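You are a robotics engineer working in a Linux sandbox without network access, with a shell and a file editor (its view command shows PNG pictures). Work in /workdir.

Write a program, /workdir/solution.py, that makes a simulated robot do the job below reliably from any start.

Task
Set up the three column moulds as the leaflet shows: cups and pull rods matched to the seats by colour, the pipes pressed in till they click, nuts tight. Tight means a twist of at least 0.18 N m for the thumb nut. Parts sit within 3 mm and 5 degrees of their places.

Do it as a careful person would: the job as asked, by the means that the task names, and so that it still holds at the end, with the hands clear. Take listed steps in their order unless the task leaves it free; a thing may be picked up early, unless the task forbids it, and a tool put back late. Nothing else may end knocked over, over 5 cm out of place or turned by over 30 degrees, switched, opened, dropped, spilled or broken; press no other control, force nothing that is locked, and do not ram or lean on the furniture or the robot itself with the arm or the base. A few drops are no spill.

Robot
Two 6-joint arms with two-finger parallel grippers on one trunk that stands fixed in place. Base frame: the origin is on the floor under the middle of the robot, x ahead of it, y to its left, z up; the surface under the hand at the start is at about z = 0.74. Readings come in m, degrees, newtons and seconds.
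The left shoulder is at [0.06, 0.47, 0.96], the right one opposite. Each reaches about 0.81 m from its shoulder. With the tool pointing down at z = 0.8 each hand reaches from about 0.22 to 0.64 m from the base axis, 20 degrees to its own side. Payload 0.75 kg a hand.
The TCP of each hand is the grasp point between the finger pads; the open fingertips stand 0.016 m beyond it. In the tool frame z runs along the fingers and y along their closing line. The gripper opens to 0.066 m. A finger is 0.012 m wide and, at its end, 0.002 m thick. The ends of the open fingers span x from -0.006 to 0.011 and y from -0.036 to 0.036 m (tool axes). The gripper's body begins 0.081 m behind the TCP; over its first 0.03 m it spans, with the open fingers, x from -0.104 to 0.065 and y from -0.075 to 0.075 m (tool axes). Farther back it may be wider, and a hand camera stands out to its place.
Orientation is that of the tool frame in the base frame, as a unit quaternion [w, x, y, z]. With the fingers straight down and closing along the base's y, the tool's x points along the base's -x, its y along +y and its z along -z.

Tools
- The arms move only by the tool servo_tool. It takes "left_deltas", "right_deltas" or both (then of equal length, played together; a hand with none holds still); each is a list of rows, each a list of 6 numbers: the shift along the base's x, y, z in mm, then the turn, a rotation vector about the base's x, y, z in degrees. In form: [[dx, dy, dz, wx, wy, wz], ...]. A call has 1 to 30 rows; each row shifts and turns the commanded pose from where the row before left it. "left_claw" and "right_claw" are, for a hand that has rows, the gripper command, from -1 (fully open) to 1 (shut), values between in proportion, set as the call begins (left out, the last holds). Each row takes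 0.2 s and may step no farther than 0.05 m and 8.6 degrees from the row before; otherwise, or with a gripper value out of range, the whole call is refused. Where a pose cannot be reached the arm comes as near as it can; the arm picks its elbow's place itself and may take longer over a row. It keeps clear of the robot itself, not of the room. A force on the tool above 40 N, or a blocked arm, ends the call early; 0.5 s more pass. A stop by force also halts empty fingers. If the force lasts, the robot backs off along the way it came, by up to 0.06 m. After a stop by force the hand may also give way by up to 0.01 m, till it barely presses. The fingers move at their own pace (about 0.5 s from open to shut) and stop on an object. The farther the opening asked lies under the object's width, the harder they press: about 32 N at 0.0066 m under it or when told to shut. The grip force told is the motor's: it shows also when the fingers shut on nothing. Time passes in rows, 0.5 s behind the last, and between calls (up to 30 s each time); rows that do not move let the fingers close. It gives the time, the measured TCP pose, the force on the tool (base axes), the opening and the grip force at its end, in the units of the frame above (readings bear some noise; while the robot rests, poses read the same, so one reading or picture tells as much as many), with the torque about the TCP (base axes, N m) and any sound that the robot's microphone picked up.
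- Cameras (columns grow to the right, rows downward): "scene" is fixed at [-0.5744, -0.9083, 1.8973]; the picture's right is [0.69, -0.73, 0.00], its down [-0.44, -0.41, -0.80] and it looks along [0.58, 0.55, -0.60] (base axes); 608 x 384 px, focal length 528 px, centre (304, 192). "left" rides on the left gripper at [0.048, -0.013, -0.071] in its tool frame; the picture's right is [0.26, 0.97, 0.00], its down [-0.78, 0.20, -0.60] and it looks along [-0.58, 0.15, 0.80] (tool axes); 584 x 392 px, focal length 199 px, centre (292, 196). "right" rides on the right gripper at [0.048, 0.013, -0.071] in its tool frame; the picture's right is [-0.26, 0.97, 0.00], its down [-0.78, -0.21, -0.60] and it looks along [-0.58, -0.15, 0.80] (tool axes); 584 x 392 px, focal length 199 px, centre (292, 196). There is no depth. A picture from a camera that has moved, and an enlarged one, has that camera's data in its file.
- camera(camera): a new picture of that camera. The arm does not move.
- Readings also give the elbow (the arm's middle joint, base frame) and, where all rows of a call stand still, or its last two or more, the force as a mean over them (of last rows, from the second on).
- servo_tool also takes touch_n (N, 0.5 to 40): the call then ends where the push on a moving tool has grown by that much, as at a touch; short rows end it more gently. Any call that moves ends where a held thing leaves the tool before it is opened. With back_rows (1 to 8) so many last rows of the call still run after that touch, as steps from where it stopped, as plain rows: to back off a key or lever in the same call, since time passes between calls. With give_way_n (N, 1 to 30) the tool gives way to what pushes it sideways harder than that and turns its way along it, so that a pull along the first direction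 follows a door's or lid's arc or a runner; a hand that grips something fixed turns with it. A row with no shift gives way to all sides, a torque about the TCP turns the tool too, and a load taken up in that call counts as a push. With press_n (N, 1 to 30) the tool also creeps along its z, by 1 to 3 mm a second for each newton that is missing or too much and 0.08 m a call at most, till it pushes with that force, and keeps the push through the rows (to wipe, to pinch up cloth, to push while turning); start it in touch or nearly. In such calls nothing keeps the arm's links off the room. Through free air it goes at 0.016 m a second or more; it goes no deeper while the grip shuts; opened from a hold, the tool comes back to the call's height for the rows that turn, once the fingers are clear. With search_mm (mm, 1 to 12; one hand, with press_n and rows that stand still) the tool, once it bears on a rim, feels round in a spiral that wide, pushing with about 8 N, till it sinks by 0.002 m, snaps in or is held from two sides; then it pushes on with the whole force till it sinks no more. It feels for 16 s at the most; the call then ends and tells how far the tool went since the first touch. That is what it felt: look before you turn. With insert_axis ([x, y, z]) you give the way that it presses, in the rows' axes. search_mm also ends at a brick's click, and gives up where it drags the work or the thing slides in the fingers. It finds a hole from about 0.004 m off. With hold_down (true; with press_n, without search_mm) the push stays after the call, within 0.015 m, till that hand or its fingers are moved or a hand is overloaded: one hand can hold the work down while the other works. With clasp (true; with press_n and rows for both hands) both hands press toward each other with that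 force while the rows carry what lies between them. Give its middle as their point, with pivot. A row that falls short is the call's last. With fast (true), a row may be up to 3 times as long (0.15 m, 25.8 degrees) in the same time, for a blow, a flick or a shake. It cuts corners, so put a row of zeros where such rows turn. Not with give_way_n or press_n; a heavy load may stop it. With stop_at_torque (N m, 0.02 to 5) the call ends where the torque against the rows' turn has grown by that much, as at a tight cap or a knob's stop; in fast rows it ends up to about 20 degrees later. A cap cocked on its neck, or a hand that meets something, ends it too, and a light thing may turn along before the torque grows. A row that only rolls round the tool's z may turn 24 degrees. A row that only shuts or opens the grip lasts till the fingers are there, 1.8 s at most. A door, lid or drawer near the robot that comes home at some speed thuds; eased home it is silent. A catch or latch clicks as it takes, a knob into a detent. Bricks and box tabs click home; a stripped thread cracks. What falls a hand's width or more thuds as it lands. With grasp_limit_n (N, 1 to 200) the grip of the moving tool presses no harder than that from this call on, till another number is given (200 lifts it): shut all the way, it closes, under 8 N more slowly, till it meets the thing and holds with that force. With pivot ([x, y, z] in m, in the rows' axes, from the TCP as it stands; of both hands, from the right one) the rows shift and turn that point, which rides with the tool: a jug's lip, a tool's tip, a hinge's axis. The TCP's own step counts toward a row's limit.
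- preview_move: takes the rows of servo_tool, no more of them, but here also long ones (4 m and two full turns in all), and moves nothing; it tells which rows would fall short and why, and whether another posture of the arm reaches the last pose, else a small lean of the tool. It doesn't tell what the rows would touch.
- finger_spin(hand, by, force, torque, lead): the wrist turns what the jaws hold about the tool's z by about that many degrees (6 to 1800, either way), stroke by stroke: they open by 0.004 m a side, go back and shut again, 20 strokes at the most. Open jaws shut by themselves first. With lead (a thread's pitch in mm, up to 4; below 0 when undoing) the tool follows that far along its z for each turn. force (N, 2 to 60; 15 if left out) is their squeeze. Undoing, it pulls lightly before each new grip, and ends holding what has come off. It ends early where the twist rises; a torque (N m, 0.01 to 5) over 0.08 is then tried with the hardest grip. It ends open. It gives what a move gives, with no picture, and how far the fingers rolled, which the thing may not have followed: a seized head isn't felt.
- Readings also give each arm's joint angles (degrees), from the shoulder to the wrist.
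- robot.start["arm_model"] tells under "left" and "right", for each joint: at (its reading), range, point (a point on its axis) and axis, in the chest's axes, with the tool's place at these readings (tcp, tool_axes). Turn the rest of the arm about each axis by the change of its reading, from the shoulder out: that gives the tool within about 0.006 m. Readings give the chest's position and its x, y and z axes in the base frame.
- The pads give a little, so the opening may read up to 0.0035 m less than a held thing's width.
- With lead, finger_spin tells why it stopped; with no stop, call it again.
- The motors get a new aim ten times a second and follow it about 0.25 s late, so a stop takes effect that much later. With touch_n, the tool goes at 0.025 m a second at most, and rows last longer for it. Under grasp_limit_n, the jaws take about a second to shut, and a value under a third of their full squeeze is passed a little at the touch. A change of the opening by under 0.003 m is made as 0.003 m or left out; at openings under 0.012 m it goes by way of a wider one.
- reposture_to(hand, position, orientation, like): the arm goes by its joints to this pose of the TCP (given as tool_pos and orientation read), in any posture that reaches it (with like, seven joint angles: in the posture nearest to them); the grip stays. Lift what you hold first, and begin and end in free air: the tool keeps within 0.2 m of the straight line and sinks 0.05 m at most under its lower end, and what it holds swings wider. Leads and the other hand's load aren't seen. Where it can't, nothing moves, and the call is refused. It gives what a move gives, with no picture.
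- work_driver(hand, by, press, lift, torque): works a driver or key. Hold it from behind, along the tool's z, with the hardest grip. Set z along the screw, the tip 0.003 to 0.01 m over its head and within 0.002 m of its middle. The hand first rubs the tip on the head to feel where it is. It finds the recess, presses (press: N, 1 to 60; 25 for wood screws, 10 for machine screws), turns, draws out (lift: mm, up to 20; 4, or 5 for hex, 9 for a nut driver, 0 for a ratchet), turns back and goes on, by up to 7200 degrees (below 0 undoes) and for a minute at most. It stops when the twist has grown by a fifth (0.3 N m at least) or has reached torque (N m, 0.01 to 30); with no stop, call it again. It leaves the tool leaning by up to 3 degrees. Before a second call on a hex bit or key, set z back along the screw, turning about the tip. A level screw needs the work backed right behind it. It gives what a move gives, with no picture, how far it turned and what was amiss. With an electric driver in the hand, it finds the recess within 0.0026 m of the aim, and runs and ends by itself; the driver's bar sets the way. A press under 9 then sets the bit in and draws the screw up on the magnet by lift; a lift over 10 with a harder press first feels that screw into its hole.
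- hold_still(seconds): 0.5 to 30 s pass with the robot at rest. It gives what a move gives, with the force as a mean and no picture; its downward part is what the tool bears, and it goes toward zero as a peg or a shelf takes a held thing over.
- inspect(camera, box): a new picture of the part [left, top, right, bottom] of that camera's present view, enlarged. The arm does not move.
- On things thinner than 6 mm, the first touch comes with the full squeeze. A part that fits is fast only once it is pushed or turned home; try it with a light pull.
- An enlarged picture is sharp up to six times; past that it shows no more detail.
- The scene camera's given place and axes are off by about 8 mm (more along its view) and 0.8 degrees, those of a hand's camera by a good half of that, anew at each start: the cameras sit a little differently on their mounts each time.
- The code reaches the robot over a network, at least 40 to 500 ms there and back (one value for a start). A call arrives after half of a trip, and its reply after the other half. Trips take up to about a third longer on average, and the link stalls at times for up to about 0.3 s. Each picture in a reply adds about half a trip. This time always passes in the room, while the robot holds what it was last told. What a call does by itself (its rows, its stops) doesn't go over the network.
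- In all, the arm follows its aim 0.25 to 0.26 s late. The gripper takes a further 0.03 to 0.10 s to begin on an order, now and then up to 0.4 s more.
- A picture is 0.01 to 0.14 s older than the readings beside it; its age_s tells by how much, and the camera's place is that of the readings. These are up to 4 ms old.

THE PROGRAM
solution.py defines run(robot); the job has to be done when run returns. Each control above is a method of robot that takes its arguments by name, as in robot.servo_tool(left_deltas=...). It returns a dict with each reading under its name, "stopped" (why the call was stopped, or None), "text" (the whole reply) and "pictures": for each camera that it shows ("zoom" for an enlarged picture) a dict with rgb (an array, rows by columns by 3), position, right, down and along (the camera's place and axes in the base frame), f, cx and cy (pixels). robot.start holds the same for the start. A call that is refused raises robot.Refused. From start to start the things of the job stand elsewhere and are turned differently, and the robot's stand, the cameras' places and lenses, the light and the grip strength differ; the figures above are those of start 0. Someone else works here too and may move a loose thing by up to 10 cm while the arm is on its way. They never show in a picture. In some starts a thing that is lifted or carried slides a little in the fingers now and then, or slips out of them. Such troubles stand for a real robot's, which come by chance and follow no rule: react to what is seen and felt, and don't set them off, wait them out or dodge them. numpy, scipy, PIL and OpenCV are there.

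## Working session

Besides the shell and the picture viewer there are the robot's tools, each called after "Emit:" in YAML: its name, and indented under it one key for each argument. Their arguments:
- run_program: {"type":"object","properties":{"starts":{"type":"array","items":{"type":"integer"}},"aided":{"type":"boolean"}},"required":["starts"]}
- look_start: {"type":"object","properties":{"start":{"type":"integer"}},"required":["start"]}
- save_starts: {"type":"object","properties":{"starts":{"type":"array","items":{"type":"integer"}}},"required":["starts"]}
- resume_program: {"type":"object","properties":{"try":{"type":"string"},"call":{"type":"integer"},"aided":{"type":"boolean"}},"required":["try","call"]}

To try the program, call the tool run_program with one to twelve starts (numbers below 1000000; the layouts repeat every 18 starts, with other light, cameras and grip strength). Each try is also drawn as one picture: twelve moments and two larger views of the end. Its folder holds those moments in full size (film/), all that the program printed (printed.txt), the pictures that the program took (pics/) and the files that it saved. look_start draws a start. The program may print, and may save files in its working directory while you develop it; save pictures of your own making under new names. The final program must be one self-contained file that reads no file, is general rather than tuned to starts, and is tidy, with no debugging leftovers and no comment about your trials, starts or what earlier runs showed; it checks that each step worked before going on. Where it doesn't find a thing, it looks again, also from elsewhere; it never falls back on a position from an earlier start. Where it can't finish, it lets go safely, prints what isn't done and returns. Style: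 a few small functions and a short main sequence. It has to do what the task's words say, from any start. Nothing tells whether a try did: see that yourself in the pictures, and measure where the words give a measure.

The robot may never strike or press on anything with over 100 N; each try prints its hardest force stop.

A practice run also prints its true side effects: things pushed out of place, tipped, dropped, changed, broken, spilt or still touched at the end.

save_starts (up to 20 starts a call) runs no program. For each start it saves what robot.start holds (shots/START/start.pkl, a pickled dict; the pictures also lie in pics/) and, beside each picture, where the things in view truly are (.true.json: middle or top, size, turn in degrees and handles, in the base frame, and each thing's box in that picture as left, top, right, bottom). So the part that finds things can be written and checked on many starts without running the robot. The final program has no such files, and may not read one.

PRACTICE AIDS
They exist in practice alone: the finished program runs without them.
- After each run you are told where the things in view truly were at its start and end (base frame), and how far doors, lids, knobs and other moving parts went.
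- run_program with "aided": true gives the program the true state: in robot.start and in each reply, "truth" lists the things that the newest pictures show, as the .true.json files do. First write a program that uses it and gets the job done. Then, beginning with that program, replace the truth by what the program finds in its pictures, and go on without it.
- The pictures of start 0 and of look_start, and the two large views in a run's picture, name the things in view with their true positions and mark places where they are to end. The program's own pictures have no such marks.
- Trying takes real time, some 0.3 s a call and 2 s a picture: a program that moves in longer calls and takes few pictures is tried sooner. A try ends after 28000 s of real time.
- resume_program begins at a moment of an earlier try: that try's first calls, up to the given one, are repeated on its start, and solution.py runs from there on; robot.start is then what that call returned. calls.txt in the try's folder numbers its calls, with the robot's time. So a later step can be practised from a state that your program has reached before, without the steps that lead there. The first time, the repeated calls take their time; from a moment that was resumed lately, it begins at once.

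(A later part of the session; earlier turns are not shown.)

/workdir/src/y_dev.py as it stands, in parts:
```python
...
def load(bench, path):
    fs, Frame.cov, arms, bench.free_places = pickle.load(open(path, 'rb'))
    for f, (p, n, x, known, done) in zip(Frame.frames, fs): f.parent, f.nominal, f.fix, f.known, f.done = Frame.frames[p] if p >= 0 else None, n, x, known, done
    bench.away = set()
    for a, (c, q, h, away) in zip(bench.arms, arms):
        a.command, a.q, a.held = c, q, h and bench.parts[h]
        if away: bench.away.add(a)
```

Emit:
run_program:
  starts: [18,19,20,21,22,23,24,25,26,27,28,30]
  aided: true

```text
start 18: the program ran to its end; ended at 7 s after 8 calls; force stops 0; side effects: none; picture: runs/020_start18/film.png
truly, at the start (base frame, m): column mould base middle [0.478, -0.044, 0.803], turned -90.0 degrees; pink base cup middle [0.319, -0.026, 0.756], turned 90.0 degrees; pink pull rod middle [0.511, -0.381, 0.833], turned 89.0 degrees; pouring collar middle [0.322, 0.187, 0.761], turned 91.0 degrees; yellow base cup middle [0.309, -0.115, 0.756], turned 19.0 degrees; yellow pull rod middle [0.291, -0.378, 0.833], turned 89.0 degrees; pouring collar middle [0.418, 0.175, 0.761], turned -98.0 degrees; blue base cup middle [0.319, 0.054, 0.756], turned 90.0 degrees; blue pull rod middle [0.444, -0.371, 0.833], turned 26.0 degrees; pouring collar middle [0.506, 0.19, 0.761], turned 91.0 degrees; wooden brace middle [0.402, -0.301, 0.749], turned 179.0 degrees; mould pipe middle [0.321, 0.269, 0.804], turned 91.0 degrees; mould pipe middle [0.444, 0.257, 0.766], turned 147.0 degrees; mould pipe middle [0.505, 0.272, 0.804], turned 91.0 degrees; thumb nut middle [0.295, -0.178, 0.753], turned 90.0 degrees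; thumb nut middle [0.343, -0.178, 0.753], turned 90.0 degrees
truly, at the end (base frame, m): column mould base middle [0.478, -0.044, 0.803], turned -90.0 degrees; pink base cup middle [0.319, -0.026, 0.756], turned 90.0 degrees; pink pull rod middle [0.511, -0.381, 0.833], turned 89.0 degrees; pouring collar middle [0.322, 0.187, 0.761], turned 91.0 degrees; yellow base cup middle [0.309, -0.115, 0.756], turned 19.0 degrees; yellow pull rod middle [0.291, -0.378, 0.833], turned 89.0 degrees; pouring collar middle [0.418, 0.175, 0.761], turned -98.0 degrees; blue base cup middle [0.319, 0.054, 0.756], turned 90.0 degrees; blue pull rod middle [0.444, -0.371, 0.833], turned 26.0 degrees; pouring collar middle [0.506, 0.19, 0.761], turned 91.0 degrees; wooden brace middle [0.402, -0.301, 0.749], turned 179.0 degrees; mould pipe middle [0.321, 0.269, 0.804], turned 91.0 degrees; mould pipe middle [0.444, 0.257, 0.766], turned 147.0 degrees; mould pipe middle [0.505, 0.272, 0.804], turned 91.0 degrees; thumb nut middle [0.295, -0.178, 0.753], turned 90.0 degrees; thumb nut middle [0.343, -0.178, 0.753], turned 90.0 degrees

start 19: the program ran to its end; ended at 8 s after 8 calls; force stops 0; side effects: none; picture: runs/020_start19/film.png
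truly, at the start (base frame, m): column mould base middle [0.512, -0.115, 0.803], turned -84.0 degrees; pink base cup middle [0.369, -0.076, 0.756], turned 90.0 degrees; pink pull rod middle [0.569, -0.426, 0.833], turned 90.0 degrees; pouring collar middle [0.373, 0.121, 0.761], turned 88.0 degrees; yellow base cup middle [0.369, -0.156, 0.756], turned 90.0 degrees; yellow pull rod middle [0.349, -0.426, 0.833], turned 90.0 degrees; pouring collar middle [0.464, 0.117, 0.761], turned 88.0 degrees; blue base cup middle [0.369, 0.004, 0.756], turned 90.0 degrees; blue pull rod middle [0.459, -0.426, 0.833], turned 90.0 degrees; pouring collar middle [0.556, 0.113, 0.761], turned 88.0 degrees; wooden brace middle [0.459, -0.348, 0.749], turned 180.0 degrees; mould pipe middle [0.376, 0.203, 0.804], turned 88.0 degrees; mould pipe middle [0.441, 0.214, 0.804], turned 159.0 degrees; mould pipe middle [0.56, 0.195, 0.804], turned 88.0 degrees; thumb nut middle [0.308, -0.183, 0.751], turned -11.0 degrees; thumb nut middle [0.393, -0.228, 0.753], turned 90.0 degrees
truly, at the end (base frame, m): column mould base middle [0.512, -0.115, 0.803], turned -84.0 degrees; pink base cup middle [0.369, -0.076, 0.756], turned 90.0 degrees; pink pull rod middle [0.569, -0.426, 0.833], turned 90.0 degrees; pouring collar middle [0.373, 0.121, 0.761], turned 88.0 degrees; yellow base cup middle [0.369, -0.156, 0.756], turned 90.0 degrees; yellow pull rod middle [0.349, -0.426, 0.833], turned 90.0 degrees; pouring collar middle [0.464, 0.117, 0.761], turned 88.0 degrees; blue base cup middle [0.369, 0.004, 0.756], turned 90.0 degrees; blue pull rod middle [0.459, -0.426, 0.833], turned 90.0 degrees; pouring collar middle [0.556, 0.113, 0.761], turned 88.0 degrees; wooden brace middle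 [0.459, -0.348, 0.749], turned 180.0 degrees; mould pipe middle [0.376, 0.203, 0.804], turned 88.0 degrees; mould pipe middle [0.441, 0.214, 0.804], turned 159.0 degrees; mould pipe middle [0.56, 0.195, 0.804], turned 88.0 degrees; thumb nut middle [0.308, -0.183, 0.751], turned -11.0 degrees; thumb nut middle [0.393, -0.228, 0.753], turned 90.0 degrees

start 20: the program ran to its end; ended at 11 s after 8 calls; force stops 0; side effects: none; picture: runs/020_start20/film.png
truly, at the start (base frame, m): column mould base middle [0.509, -0.118, 0.803], turned -85.0 degrees; pink base cup middle [0.366, -0.088, 0.756], turned -95.0 degrees; pink pull rod middle [0.587, -0.428, 0.833], turned 88.0 degrees; pouring collar middle [0.392, 0.111, 0.761], turned 95.0 degrees; yellow base cup middle [0.369, -0.156, 0.756], turned 90.0 degrees; yellow pull rod middle [0.367, -0.421, 0.833], turned 88.0 degrees; pouring collar middle [0.476, 0.104, 0.761], turned 153.0 degrees; blue base cup middle [0.369, 0.004, 0.756], turned 90.0 degrees; blue pull rod middle [0.45, -0.431, 0.833], turned -61.0 degrees; pouring collar middle [0.575, 0.128, 0.761], turned 95.0 degrees; wooden brace middle [0.479, -0.347, 0.749], turned 178.0 degrees; mould pipe middle [0.384, 0.192, 0.804], turned 95.0 degrees; mould pipe middle [0.448, 0.211, 0.804], turned 172.0 degrees; mould pipe middle [0.568, 0.209, 0.804], turned 95.0 degrees; thumb nut middle [0.297, -0.204, 0.749], turned -110.0 degrees; thumb nut middle [0.393, -0.228, 0.753], turned 90.0 degrees
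truly, at the end (base frame, m): column mould base middle [0.509, -0.118, 0.803], turned -85.0 degrees; pink base cup middle [0.366, -0.088, 0.756], turned -95.0 degrees; pink pull rod middle [0.587, -0.428, 0.833], turned 88.0 degrees; pouring collar middle [0.392, 0.111, 0.761], turned 95.0 degrees; yellow base cup middle [0.369, -0.156, 0.756], turned 90.0 degrees; yellow pull rod middle [0.367, -0.421, 0.833], turned 88.0 degrees; pouring collar middle [0.476, 0.104, 0.761], turned 153.0 degrees; blue base cup middle [0.369, 0.004, 0.756], turned 90.0 degrees; blue pull rod middle [0.45, -0.431, 0.833], turned -61.0 degrees; pouring collar middle [0.575, 0.128, 0.761], turned 95.0 degrees; wooden brace middle [0.479, -0.347, 0.749], turned 178.0 degrees; mould pipe middle [0.384, 0.192, 0.804], turned 95.0 degrees; mould pipe middle [0.448, 0.211, 0.804], turned 172.0 degrees; mould pipe middle [0.568, 0.209, 0.804], turned 95.0 degrees; thumb nut middle [0.297, -0.204, 0.749], turned -110.0 degrees; thumb nut middle [0.393, -0.228, 0.753], turned 90.0 degrees

start 21: the program ran to its end; ended at 8 s after 8 calls; force stops 0; side effects: none; picture: runs/020_start21/film.png
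truly, at the start (base frame, m): column mould base middle [0.523, -0.119, 0.803], turned -84.0 degrees; pink base cup middle [0.35, -0.079, 0.756], turned 104.0 degrees; pink pull rod middle [0.55, -0.429, 0.833], turned 90.0 degrees; pouring collar middle [0.377, 0.127, 0.761], turned 86.0 degrees; yellow base cup middle [0.369, -0.156, 0.756], turned 90.0 degrees; yellow pull rod middle [0.33, -0.428, 0.833], turned 90.0 degrees; pouring collar middle [0.46, 0.101, 0.761], turned 64.0 degrees; blue base cup middle [0.369, 0.004, 0.756], turned 90.0 degrees; blue pull rod middle [0.44, -0.428, 0.833], turned 90.0 degrees; pouring collar middle [0.56, 0.114, 0.761], turned 86.0 degrees; wooden brace middle [0.44, -0.35, 0.749], turned 180.0 degrees; mould pipe middle [0.383, 0.209, 0.804], turned 86.0 degrees; mould pipe middle [0.449, 0.221, 0.804], turned 86.0 degrees; mould pipe middle [0.566, 0.195, 0.804], turned 86.0 degrees; thumb nut middle [0.309, -0.244, 0.751], turned -68.0 degrees; thumb nut middle [0.393, -0.228, 0.753], turned 90.0 degrees
truly, at the end (base frame, m): column mould base middle [0.523, -0.119, 0.803], turned -84.0 degrees; pink base cup middle [0.35, -0.079, 0.756], turned 104.0 degrees; pink pull rod middle [0.55, -0.429, 0.833], turned 90.0 degrees; pouring collar middle [0.377, 0.127, 0.761], turned 86.0 degrees; yellow base cup middle [0.369, -0.156, 0.756], turned 90.0 degrees; yellow pull rod middle [0.33, -0.428, 0.833], turned 90.0 degrees; pouring collar middle [0.46, 0.101, 0.761], turned 64.0 degrees; blue base cup middle [0.369, 0.004, 0.756], turned 90.0 degrees; blue pull rod middle [0.44, -0.428, 0.833], turned 90.0 degrees; pouring collar middle [0.56, 0.114, 0.761], turned 86.0 degrees; wooden brace middle [0.44, -0.35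, 0.749], turned 180.0 degrees; mould pipe middle [0.383, 0.209, 0.804], turned 86.0 degrees; mould pipe middle [0.449, 0.221, 0.804], turned 86.0 degrees; mould pipe middle [0.566, 0.195, 0.804], turned 86.0 degrees; thumb nut middle [0.309, -0.244, 0.751], turned -68.0 degrees; thumb nut middle [0.393, -0.228, 0.753], turned 90.0 degrees

start 22: the program ran to its end; ended at 9 s after 8 calls; force stops 0; side effects: none; picture: runs/020_start22/film.png
truly, at the start (base frame, m): column mould base middle [0.519, -0.059, 0.803], turned -99.0 degrees; pink base cup middle [0.359, -0.017, 0.756], turned -103.0 degrees; pink pull rod middle [0.599, -0.368, 0.833], turned 90.0 degrees; pouring collar middle [0.377, 0.185, 0.761], turned 87.0 degrees; yellow base cup middle [0.369, -0.106, 0.756], turned 90.0 degrees; yellow pull rod middle [0.379, -0.367, 0.833], turned 90.0 degrees; pouring collar middle [0.468, 0.18, 0.761], turned 87.0 degrees; blue base cup middle [0.369, 0.054, 0.756], turned 90.0 degrees; blue pull rod middle [0.489, -0.367, 0.833], turned 90.0 degrees; pouring collar middle [0.56, 0.175, 0.761], turned 87.0 degrees; wooden brace middle [0.49, -0.289, 0.749], turned 180.0 degrees; mould pipe middle [0.381, 0.267, 0.804], turned 87.0 degrees; mould pipe middle [0.498, 0.269, 0.804], turned -28.0 degrees; mould pipe middle [0.565, 0.257, 0.804], turned 87.0 degrees; thumb nut middle [0.294, -0.113, 0.749], turned 152.0 degrees; thumb nut middle [0.393, -0.178, 0.753], turned 90.0 degrees
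truly, at the end (base frame, m): column mould base middle [0.519, -0.059, 0.803], turned -99.0 degrees; pink base cup middle [0.359, -0.017, 0.756], turned -103.0 degrees; pink pull rod middle [0.599, -0.368, 0.833], turned 90.0 degrees; pouring collar middle [0.377, 0.185, 0.761], turned 87.0 degrees; yellow base cup middle [0.369, -0.106, 0.756], turned 90.0 degrees; yellow pull rod middle [0.379, -0.367, 0.833], turned 90.0 degrees; pouring collar middle [0.468, 0.18, 0.761], turned 87.0 degrees; blue base cup middle [0.369, 0.054, 0.756], turned 90.0 degrees; blue pull rod middle [0.489, -0.367, 0.833], turned 90.0 degrees; pouring collar middle [0.56, 0.175, 0.761], turned 87.0 degrees; wooden brace middle [0.49, -0.289, 0.749], turned 180.0 degrees; mould pipe middle [0.381, 0.267, 0.804], turned 87.0 degrees; mould pipe middle [0.498, 0.269, 0.804], turned -28.0 degrees; mould pipe middle [0.565, 0.257, 0.804], turned 87.0 degrees; thumb nut middle [0.294, -0.113, 0.749], turned 152.0 degrees; thumb nut middle [0.393, -0.178, 0.753], turned 90.0 degrees

start 23: the program ran to its end; ended at 10 s after 8 calls; force stops 0; side effects: none; picture: runs/020_start23/film.png
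truly, at the start (base frame, m): column mould base middle [0.522, 0.052, 0.803], turned -95.0 degrees; pink base cup middle [0.369, 0.074, 0.756], turned 90.0 degrees; pink pull rod middle [0.597, -0.274, 0.833], turned 92.0 degrees; pouring collar middle [0.367, 0.272, 0.761], turned 90.0 degrees; yellow base cup middle [0.389, -0.008, 0.756], turned -136.0 degrees; yellow pull rod middle [0.378, -0.28, 0.833], turned 92.0 degrees; pouring collar middle [0.459, 0.272, 0.761], turned 90.0 degrees; blue base cup middle [0.369, 0.154, 0.756], turned 90.0 degrees; blue pull rod middle [0.487, -0.277, 0.833], turned 92.0 degrees; pouring collar middle [0.551, 0.272, 0.761], turned 90.0 degrees; wooden brace middle [0.485, -0.199, 0.749], turned -178.0 degrees; mould pipe middle [0.367, 0.354, 0.804], turned 90.0 degrees; mould pipe middle [0.432, 0.361, 0.804], turned 147.0 degrees; mould pipe middle [0.551, 0.354, 0.804], turned 90.0 degrees; thumb nut middle [0.308, -0.097, 0.751], turned -97.0 degrees; thumb nut middle [0.393, -0.078, 0.753], turned 90.0 degrees
truly, at the end (base frame, m): column mould base middle [0.522, 0.052, 0.803], turned -95.0 degrees; pink base cup middle [0.369, 0.074, 0.756], turned 90.0 degrees; pink pull rod middle [0.597, -0.274, 0.833], turned 92.0 degrees; pouring collar middle [0.367, 0.272, 0.761], turned 90.0 degrees; yellow base cup middle [0.389, -0.008, 0.756], turned -136.0 degrees; yellow pull rod middle [0.378, -0.28, 0.833], turned 92.0 degrees; pouring collar middle [0.459, 0.272, 0.761], turned 90.0 degrees; blue base cup middle [0.369, 0.154, 0.756], turned 90.0 degrees; blue pull rod middle [0.487, -0.277, 0.833], turned 92.0 degrees; pouring collar middle [0.551, 0.272, 0.761], turned 90.0 degrees; wooden brace middle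 [0.485, -0.199, 0.749], turned -178.0 degrees; mould pipe middle [0.367, 0.354, 0.804], turned 90.0 degrees; mould pipe middle [0.432, 0.361, 0.804], turned 147.0 degrees; mould pipe middle [0.551, 0.354, 0.804], turned 90.0 degrees; thumb nut middle [0.308, -0.097, 0.751], turned -97.0 degrees; thumb nut middle [0.393, -0.078, 0.753], turned 90.0 degrees

start 24: the program ran to its end; ended at 11 s after 8 calls; force stops 0; side effects: none; picture: runs/020_start24/film.png
truly, at the start (base frame, m): column mould base middle [0.554, -0.103, 0.803], turned -85.0 degrees; pink base cup middle [0.419, -0.076, 0.756], turned 90.0 degrees; pink pull rod middle [0.643, -0.416, 0.833], turned 97.0 degrees; pouring collar middle [0.438, 0.141, 0.761], turned 90.0 degrees; yellow base cup middle [0.411, -0.154, 0.756], turned 3.0 degrees; yellow pull rod middle [0.425, -0.443, 0.833], turned 97.0 degrees; pouring collar middle [0.53, 0.141, 0.761], turned 90.0 degrees; blue base cup middle [0.419, 0.004, 0.756], turned 90.0 degrees; pouring collar middle [0.622, 0.141, 0.761], turned 90.0 degrees; wooden brace middle [0.525, -0.352, 0.749], turned -173.0 degrees; mould pipe middle [0.438, 0.223, 0.804], turned 90.0 degrees; mould pipe middle [0.53, 0.223, 0.804], turned 90.0 degrees; mould pipe middle [0.622, 0.223, 0.804], turned 90.0 degrees; thumb nut middle [0.351, -0.243, 0.749], turned -118.0 degrees; thumb nut middle [0.443, -0.228, 0.753], turned 90.0 degrees; cup tray middle [0.419, -0.11, 0.745], turned -90.0 degrees
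truly, at the end (base frame, m): column mould base middle [0.554, -0.103, 0.803], turned -85.0 degrees; pink base cup middle [0.419, -0.076, 0.756], turned 90.0 degrees; pink pull rod middle [0.643, -0.416, 0.833], turned 97.0 degrees; yellow base cup middle [0.411, -0.154, 0.756], turned 3.0 degrees; yellow pull rod middle [0.425, -0.443, 0.833], turned 97.0 degrees; pouring collar middle [0.53, 0.141, 0.761], turned 90.0 degrees; blue base cup middle [0.419, 0.004, 0.756], turned 90.0 degrees; blue pull rod middle [0.581, -0.428, 0.833], turned 27.0 degrees; pouring collar middle [0.622, 0.141, 0.761], turned 90.0 degrees; wooden brace middle [0.525, -0.352, 0.749], turned -173.0 degrees; mould pipe middle [0.438, 0.223, 0.804], turned 90.0 degrees; mould pipe middle [0.53, 0.223, 0.804], turned 90.0 degrees; mould pipe middle [0.622, 0.223, 0.804], turned 90.0 degrees; thumb nut middle [0.351, -0.243, 0.749], turned -118.0 degrees; thumb nut middle [0.443, -0.228, 0.753], turned 90.0 degrees; cup tray middle [0.419, -0.11, 0.745], turned -90.0 degrees

start 25: the program ran to its end; ended at 9 s after 8 calls; force stops 0; side effects: none; picture: runs/020_start25/film.png
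truly, at the start (base frame, m): column mould base middle [0.51, -0.111, 0.803], turned -92.0 degrees; pink base cup middle [0.369, -0.076, 0.756], turned 90.0 degrees; pink pull rod middle [0.565, -0.417, 0.833], turned 92.0 degrees; pouring collar middle [0.373, 0.14, 0.761], turned 84.0 degrees; yellow base cup middle [0.369, -0.156, 0.756], turned 90.0 degrees; yellow pull rod middle [0.345, -0.425, 0.833], turned 92.0 degrees; pouring collar middle [0.464, 0.131, 0.761], turned 84.0 degrees; blue base cup middle [0.369, 0.004, 0.756], turned 90.0 degrees; blue pull rod middle [0.506, -0.419, 0.833], turned -1.0 degrees; pouring collar middle [0.556, 0.122, 0.761], turned 84.0 degrees; wooden brace middle [0.452, -0.343, 0.749], turned -178.0 degrees; mould pipe middle [0.381, 0.222, 0.804], turned 84.0 degrees; mould pipe middle [0.462, 0.207, 0.766], turned 170.0 degrees; mould pipe middle [0.564, 0.204, 0.804], turned 84.0 degrees; thumb nut middle [0.294, -0.137, 0.749], turned -93.0 degrees; thumb nut middle [0.393, -0.228, 0.753], turned 90.0 degrees
truly, at the end (base frame, m): column mould base middle [0.51, -0.111, 0.803], turned -92.0 degrees; pink base cup middle [0.369, -0.076, 0.756], turned 90.0 degrees; pink pull rod middle [0.565, -0.417, 0.833], turned 92.0 degrees; pouring collar middle [0.373, 0.14, 0.761], turned 84.0 degrees; yellow base cup middle [0.369, -0.156, 0.756], turned 90.0 degrees; yellow pull rod middle [0.345, -0.425, 0.833], turned 92.0 degrees; pouring collar middle [0.464, 0.131, 0.761], turned 84.0 degrees; blue base cup middle [0.369, 0.004, 0.756], turned 90.0 degrees; blue pull rod middle [0.506, -0.419, 0.833], turned -1.0 degrees; pouring collar middle [0.556, 0.122, 0.761], turned 84.0 degrees; wooden brace middle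 [0.452, -0.343, 0.749], turned -178.0 degrees; mould pipe middle [0.381, 0.222, 0.804], turned 84.0 degrees; mould pipe middle [0.462, 0.207, 0.766], turned 170.0 degrees; mould pipe middle [0.564, 0.204, 0.804], turned 84.0 degrees; thumb nut middle [0.294, -0.137, 0.749], turned -93.0 degrees; thumb nut middle [0.393, -0.228, 0.753], turned 90.0 degrees

start 26: the program ran to its end; ended at 10 s after 8 calls; force stops 0; side effects: none; picture: runs/020_start26/film.png
truly, at the start (base frame, m): column mould base middle [0.495, -0.014, 0.803], turned -92.0 degrees; pink base cup middle [0.369, 0.024, 0.756], turned 90.0 degrees; pink pull rod middle [0.569, -0.326, 0.833], turned 90.0 degrees; pouring collar middle [0.365, 0.23, 0.761], turned 89.0 degrees; yellow base cup middle [0.369, -0.056, 0.756], turned 90.0 degrees; yellow pull rod middle [0.349, -0.326, 0.833], turned 90.0 degrees; pouring collar middle [0.457, 0.229, 0.761], turned 89.0 degrees; blue base cup middle [0.369, 0.104, 0.756], turned 90.0 degrees; blue pull rod middle [0.436, -0.311, 0.833], turned -78.0 degrees; pouring collar middle [0.549, 0.228, 0.761], turned 89.0 degrees; wooden brace middle [0.459, -0.248, 0.749], turned -180.0 degrees; mould pipe middle [0.366, 0.312, 0.804], turned 89.0 degrees; mould pipe middle [0.458, 0.311, 0.804], turned 89.0 degrees; mould pipe middle [0.55, 0.31, 0.804], turned 89.0 degrees; thumb nut middle [0.296, -0.021, 0.749], turned -115.0 degrees; thumb nut middle [0.393, -0.128, 0.753], turned 90.0 degrees
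truly, at the end (base frame, m): column mould base middle [0.495, -0.014, 0.803], turned -92.0 degrees; pink base cup middle [0.369, 0.024, 0.756], turned 90.0 degrees; pink pull rod middle [0.569, -0.326, 0.833], turned 90.0 degrees; pouring collar middle [0.365, 0.23, 0.761], turned 89.0 degrees; yellow base cup middle [0.369, -0.056, 0.756], turned 90.0 degrees; yellow pull rod middle [0.349, -0.326, 0.833], turned 90.0 degrees; pouring collar middle [0.457, 0.229, 0.761], turned 89.0 degrees; blue base cup middle [0.369, 0.104, 0.756], turned 90.0 degrees; blue pull rod middle [0.436, -0.311, 0.833], turned -78.0 degrees; pouring collar middle [0.549, 0.228, 0.761], turned 89.0 degrees; wooden brace middle [0.459, -0.248, 0.749], turned -180.0 degrees; mould pipe middle [0.366, 0.312, 0.804], turned 89.0 degrees; mould pipe middle [0.458, 0.311, 0.804], turned 89.0 degrees; mould pipe middle [0.55, 0.31, 0.804], turned 89.0 degrees; thumb nut middle [0.296, -0.021, 0.749], turned -115.0 degrees; thumb nut middle [0.393, -0.128, 0.753], turned 90.0 degrees

start 27: the program ran to its end; ended at 10 s after 8 calls; force stops 0; side effects: none; picture: runs/020_start27/film.png
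truly, at the start (base frame, m): column mould base middle [0.525, -0.103, 0.803], turned -91.0 degrees; pink base cup middle [0.384, -0.083, 0.756], turned 23.0 degrees; pink pull rod middle [0.58, -0.427, 0.833], turned 87.0 degrees; pouring collar middle [0.379, 0.126, 0.761], turned 91.0 degrees; yellow base cup middle [0.369, -0.156, 0.756], turned 90.0 degrees; yellow pull rod middle [0.361, -0.418, 0.833], turned 87.0 degrees; pouring collar middle [0.471, 0.127, 0.761], turned 91.0 degrees; blue base cup middle [0.369, 0.004, 0.756], turned 90.0 degrees; blue pull rod middle [0.428, -0.417, 0.833], turned 8.0 degrees; pouring collar middle [0.563, 0.129, 0.761], turned 91.0 degrees; wooden brace middle [0.474, -0.344, 0.749], turned 177.0 degrees; mould pipe middle [0.377, 0.208, 0.804], turned 91.0 degrees; mould pipe middle [0.469, 0.209, 0.804], turned 91.0 degrees; mould pipe middle [0.561, 0.211, 0.804], turned 91.0 degrees; thumb nut middle [0.308, -0.213, 0.751], turned 84.0 degrees; thumb nut middle [0.393, -0.228, 0.753], turned 90.0 degrees
truly, at the end (base frame, m): column mould base middle [0.525, -0.103, 0.803], turned -91.0 degrees; pink base cup middle [0.384, -0.083, 0.756], turned 23.0 degrees; pink pull rod middle [0.58, -0.427, 0.833], turned 87.0 degrees; pouring collar middle [0.379, 0.126, 0.761], turned 91.0 degrees; yellow base cup middle [0.369, -0.156, 0.756], turned 90.0 degrees; yellow pull rod middle [0.361, -0.418, 0.833], turned 87.0 degrees; pouring collar middle [0.471, 0.127, 0.761], turned 91.0 degrees; blue base cup middle [0.369, 0.004, 0.756], turned 90.0 degrees; blue pull rod middle [0.428, -0.417, 0.833], turned 8.0 degrees; pouring collar middle [0.563, 0.129, 0.761], turned 91.0 degrees; wooden brace middle [0.474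, -0.344, 0.749], turned 177.0 degrees; mould pipe middle [0.377, 0.208, 0.804], turned 91.0 degrees; mould pipe middle [0.469, 0.209, 0.804], turned 91.0 degrees; mould pipe middle [0.561, 0.211, 0.804], turned 91.0 degrees; thumb nut middle [0.308, -0.213, 0.751], turned 84.0 degrees; thumb nut middle [0.393, -0.228, 0.753], turned 90.0 degrees

start 28: the program ran to its end; ended at 7 s after 8 calls; force stops 0; side effects: none; picture: runs/020_start28/film.png
truly, at the start (base frame, m): column mould base middle [0.5, -0.124, 0.803], turned -87.0 degrees; pink base cup middle [0.369, -0.076, 0.756], turned 90.0 degrees; pink pull rod middle [0.569, -0.426, 0.833], turned 90.0 degrees; pouring collar middle [0.363, 0.155, 0.761], turned 90.0 degrees; yellow base cup middle [0.369, -0.156, 0.756], turned 90.0 degrees; yellow pull rod middle [0.349, -0.426, 0.833], turned 90.0 degrees; pouring collar middle [0.455, 0.154, 0.761], turned 90.0 degrees; blue base cup middle [0.369, 0.004, 0.756], turned 90.0 degrees; blue pull rod middle [0.474, -0.411, 0.833], turned 1.0 degrees; pouring collar middle [0.547, 0.154, 0.761], turned 90.0 degrees; wooden brace middle [0.459, -0.348, 0.749], turned 180.0 degrees; mould pipe middle [0.363, 0.237, 0.804], turned 90.0 degrees; mould pipe middle [0.426, 0.225, 0.766], turned 30.0 degrees; mould pipe middle [0.547, 0.236, 0.804], turned 90.0 degrees; thumb nut middle [0.308, -0.183, 0.751], turned -34.0 degrees; thumb nut middle [0.393, -0.228, 0.753], turned 90.0 degrees
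truly, at the end (base frame, m): column mould base middle [0.5, -0.124, 0.803], turned -87.0 degrees; pink base cup middle [0.369, -0.076, 0.756], turned 90.0 degrees; pink pull rod middle [0.569, -0.426, 0.833], turned 90.0 degrees; pouring collar middle [0.363, 0.155, 0.761], turned 90.0 degrees; yellow base cup middle [0.369, -0.156, 0.756], turned 90.0 degrees; yellow pull rod middle [0.349, -0.426, 0.833], turned 90.0 degrees; pouring collar middle [0.455, 0.154, 0.761], turned 90.0 degrees; blue base cup middle [0.369, 0.004, 0.756], turned 90.0 degrees; blue pull rod middle [0.474, -0.411, 0.833], turned 1.0 degrees; pouring collar middle [0.547, 0.154, 0.761], turned 90.0 degrees; wooden brace middle [0.459, -0.348, 0.749], turned 180.0 degrees; mould pipe middle [0.363, 0.237, 0.804], turned 90.0 degrees; mould pipe middle [0.426, 0.225, 0.766], turned 30.0 degrees; mould pipe middle [0.547, 0.236, 0.804], turned 90.0 degrees; thumb nut middle [0.308, -0.183, 0.751], turned -34.0 degrees; thumb nut middle [0.393, -0.228, 0.753], turned 90.0 degrees

start 30: the program ran to its end; ended at 7 s after 8 calls; force stops 0; side effects: none; picture: runs/020_start30/film.png
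truly, at the start (base frame, m): column mould base middle [0.505, -0.107, 0.803], turned -91.0 degrees; pink base cup middle [0.369, -0.076, 0.756], turned 90.0 degrees; pink pull rod middle [0.607, -0.427, 0.833], turned 88.0 degrees; pouring collar middle [0.367, 0.127, 0.761], turned 90.0 degrees; yellow base cup middle [0.369, -0.156, 0.756], turned 90.0 degrees; yellow pull rod middle [0.387, -0.42, 0.833], turned 88.0 degrees; pouring collar middle [0.459, 0.127, 0.761], turned 90.0 degrees; blue base cup middle [0.369, 0.004, 0.756], turned 90.0 degrees; blue pull rod middle [0.497, -0.424, 0.833], turned 88.0 degrees; pouring collar middle [0.551, 0.126, 0.761], turned 90.0 degrees; wooden brace middle [0.5, -0.346, 0.749], turned 178.0 degrees; mould pipe middle [0.367, 0.209, 0.804], turned 90.0 degrees; mould pipe middle [0.467, 0.223, 0.766], turned 99.0 degrees; mould pipe middle [0.551, 0.208, 0.804], turned 90.0 degrees; thumb nut middle [0.292, -0.238, 0.749], turned 174.0 degrees; thumb nut middle [0.393, -0.228, 0.753], turned 90.0 degrees
truly, at the end (base frame, m): column mould base middle [0.505, -0.107, 0.803], turned -91.0 degrees; pink base cup middle [0.369, -0.076, 0.756], turned 90.0 degrees; pink pull rod middle [0.607, -0.427, 0.833], turned 88.0 degrees; pouring collar middle [0.367, 0.127, 0.761], turned 90.0 degrees; yellow base cup middle [0.369, -0.156, 0.756], turned 90.0 degrees; yellow pull rod middle [0.387, -0.42, 0.833], turned 88.0 degrees; pouring collar middle [0.459, 0.127, 0.761], turned 90.0 degrees; blue base cup middle [0.369, 0.004, 0.756], turned 90.0 degrees; blue pull rod middle [0.497, -0.424, 0.833], turned 88.0 degrees; pouring collar middle [0.551, 0.126, 0.761], turned 90.0 degrees; wooden brace middle [0.5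, -0.346, 0.749], turned 178.0 degrees; mould pipe middle [0.367, 0.209, 0.804], turned 90.0 degrees; mould pipe middle [0.467, 0.223, 0.766], turned 99.0 degrees; mould pipe middle [0.551, 0.208, 0.804], turned 90.0 degrees; thumb nut middle [0.292, -0.238, 0.749], turned 174.0 degrees; thumb nut middle [0.393, -0.228, 0.753], turned 90.0 degrees
```

```bash
cd /workdir
python3 - <<'E'
import pickle,cv2,numpy as np
rows=[]
for s in (18,21,24):
    V=pickle.load(open(f'/workdir/runs/020_start{s}/sur.pkl','rb'))['views']
    rows.append(np.hstack([cv2.resize(V[i][1]['rgb'][...,::-1],(486,326),interpolation=cv2.INTER_AREA) for i in (2,1,3,0)])); print([round(v[1]['f']) for v in V])
cv2.imwrite('/workdir/tmp/a.png',np.vstack(rows))
E
```

```text
[354, 352, 357, 354]
[354, 348, 357, 351]
[354, 352, 356, 354]
```

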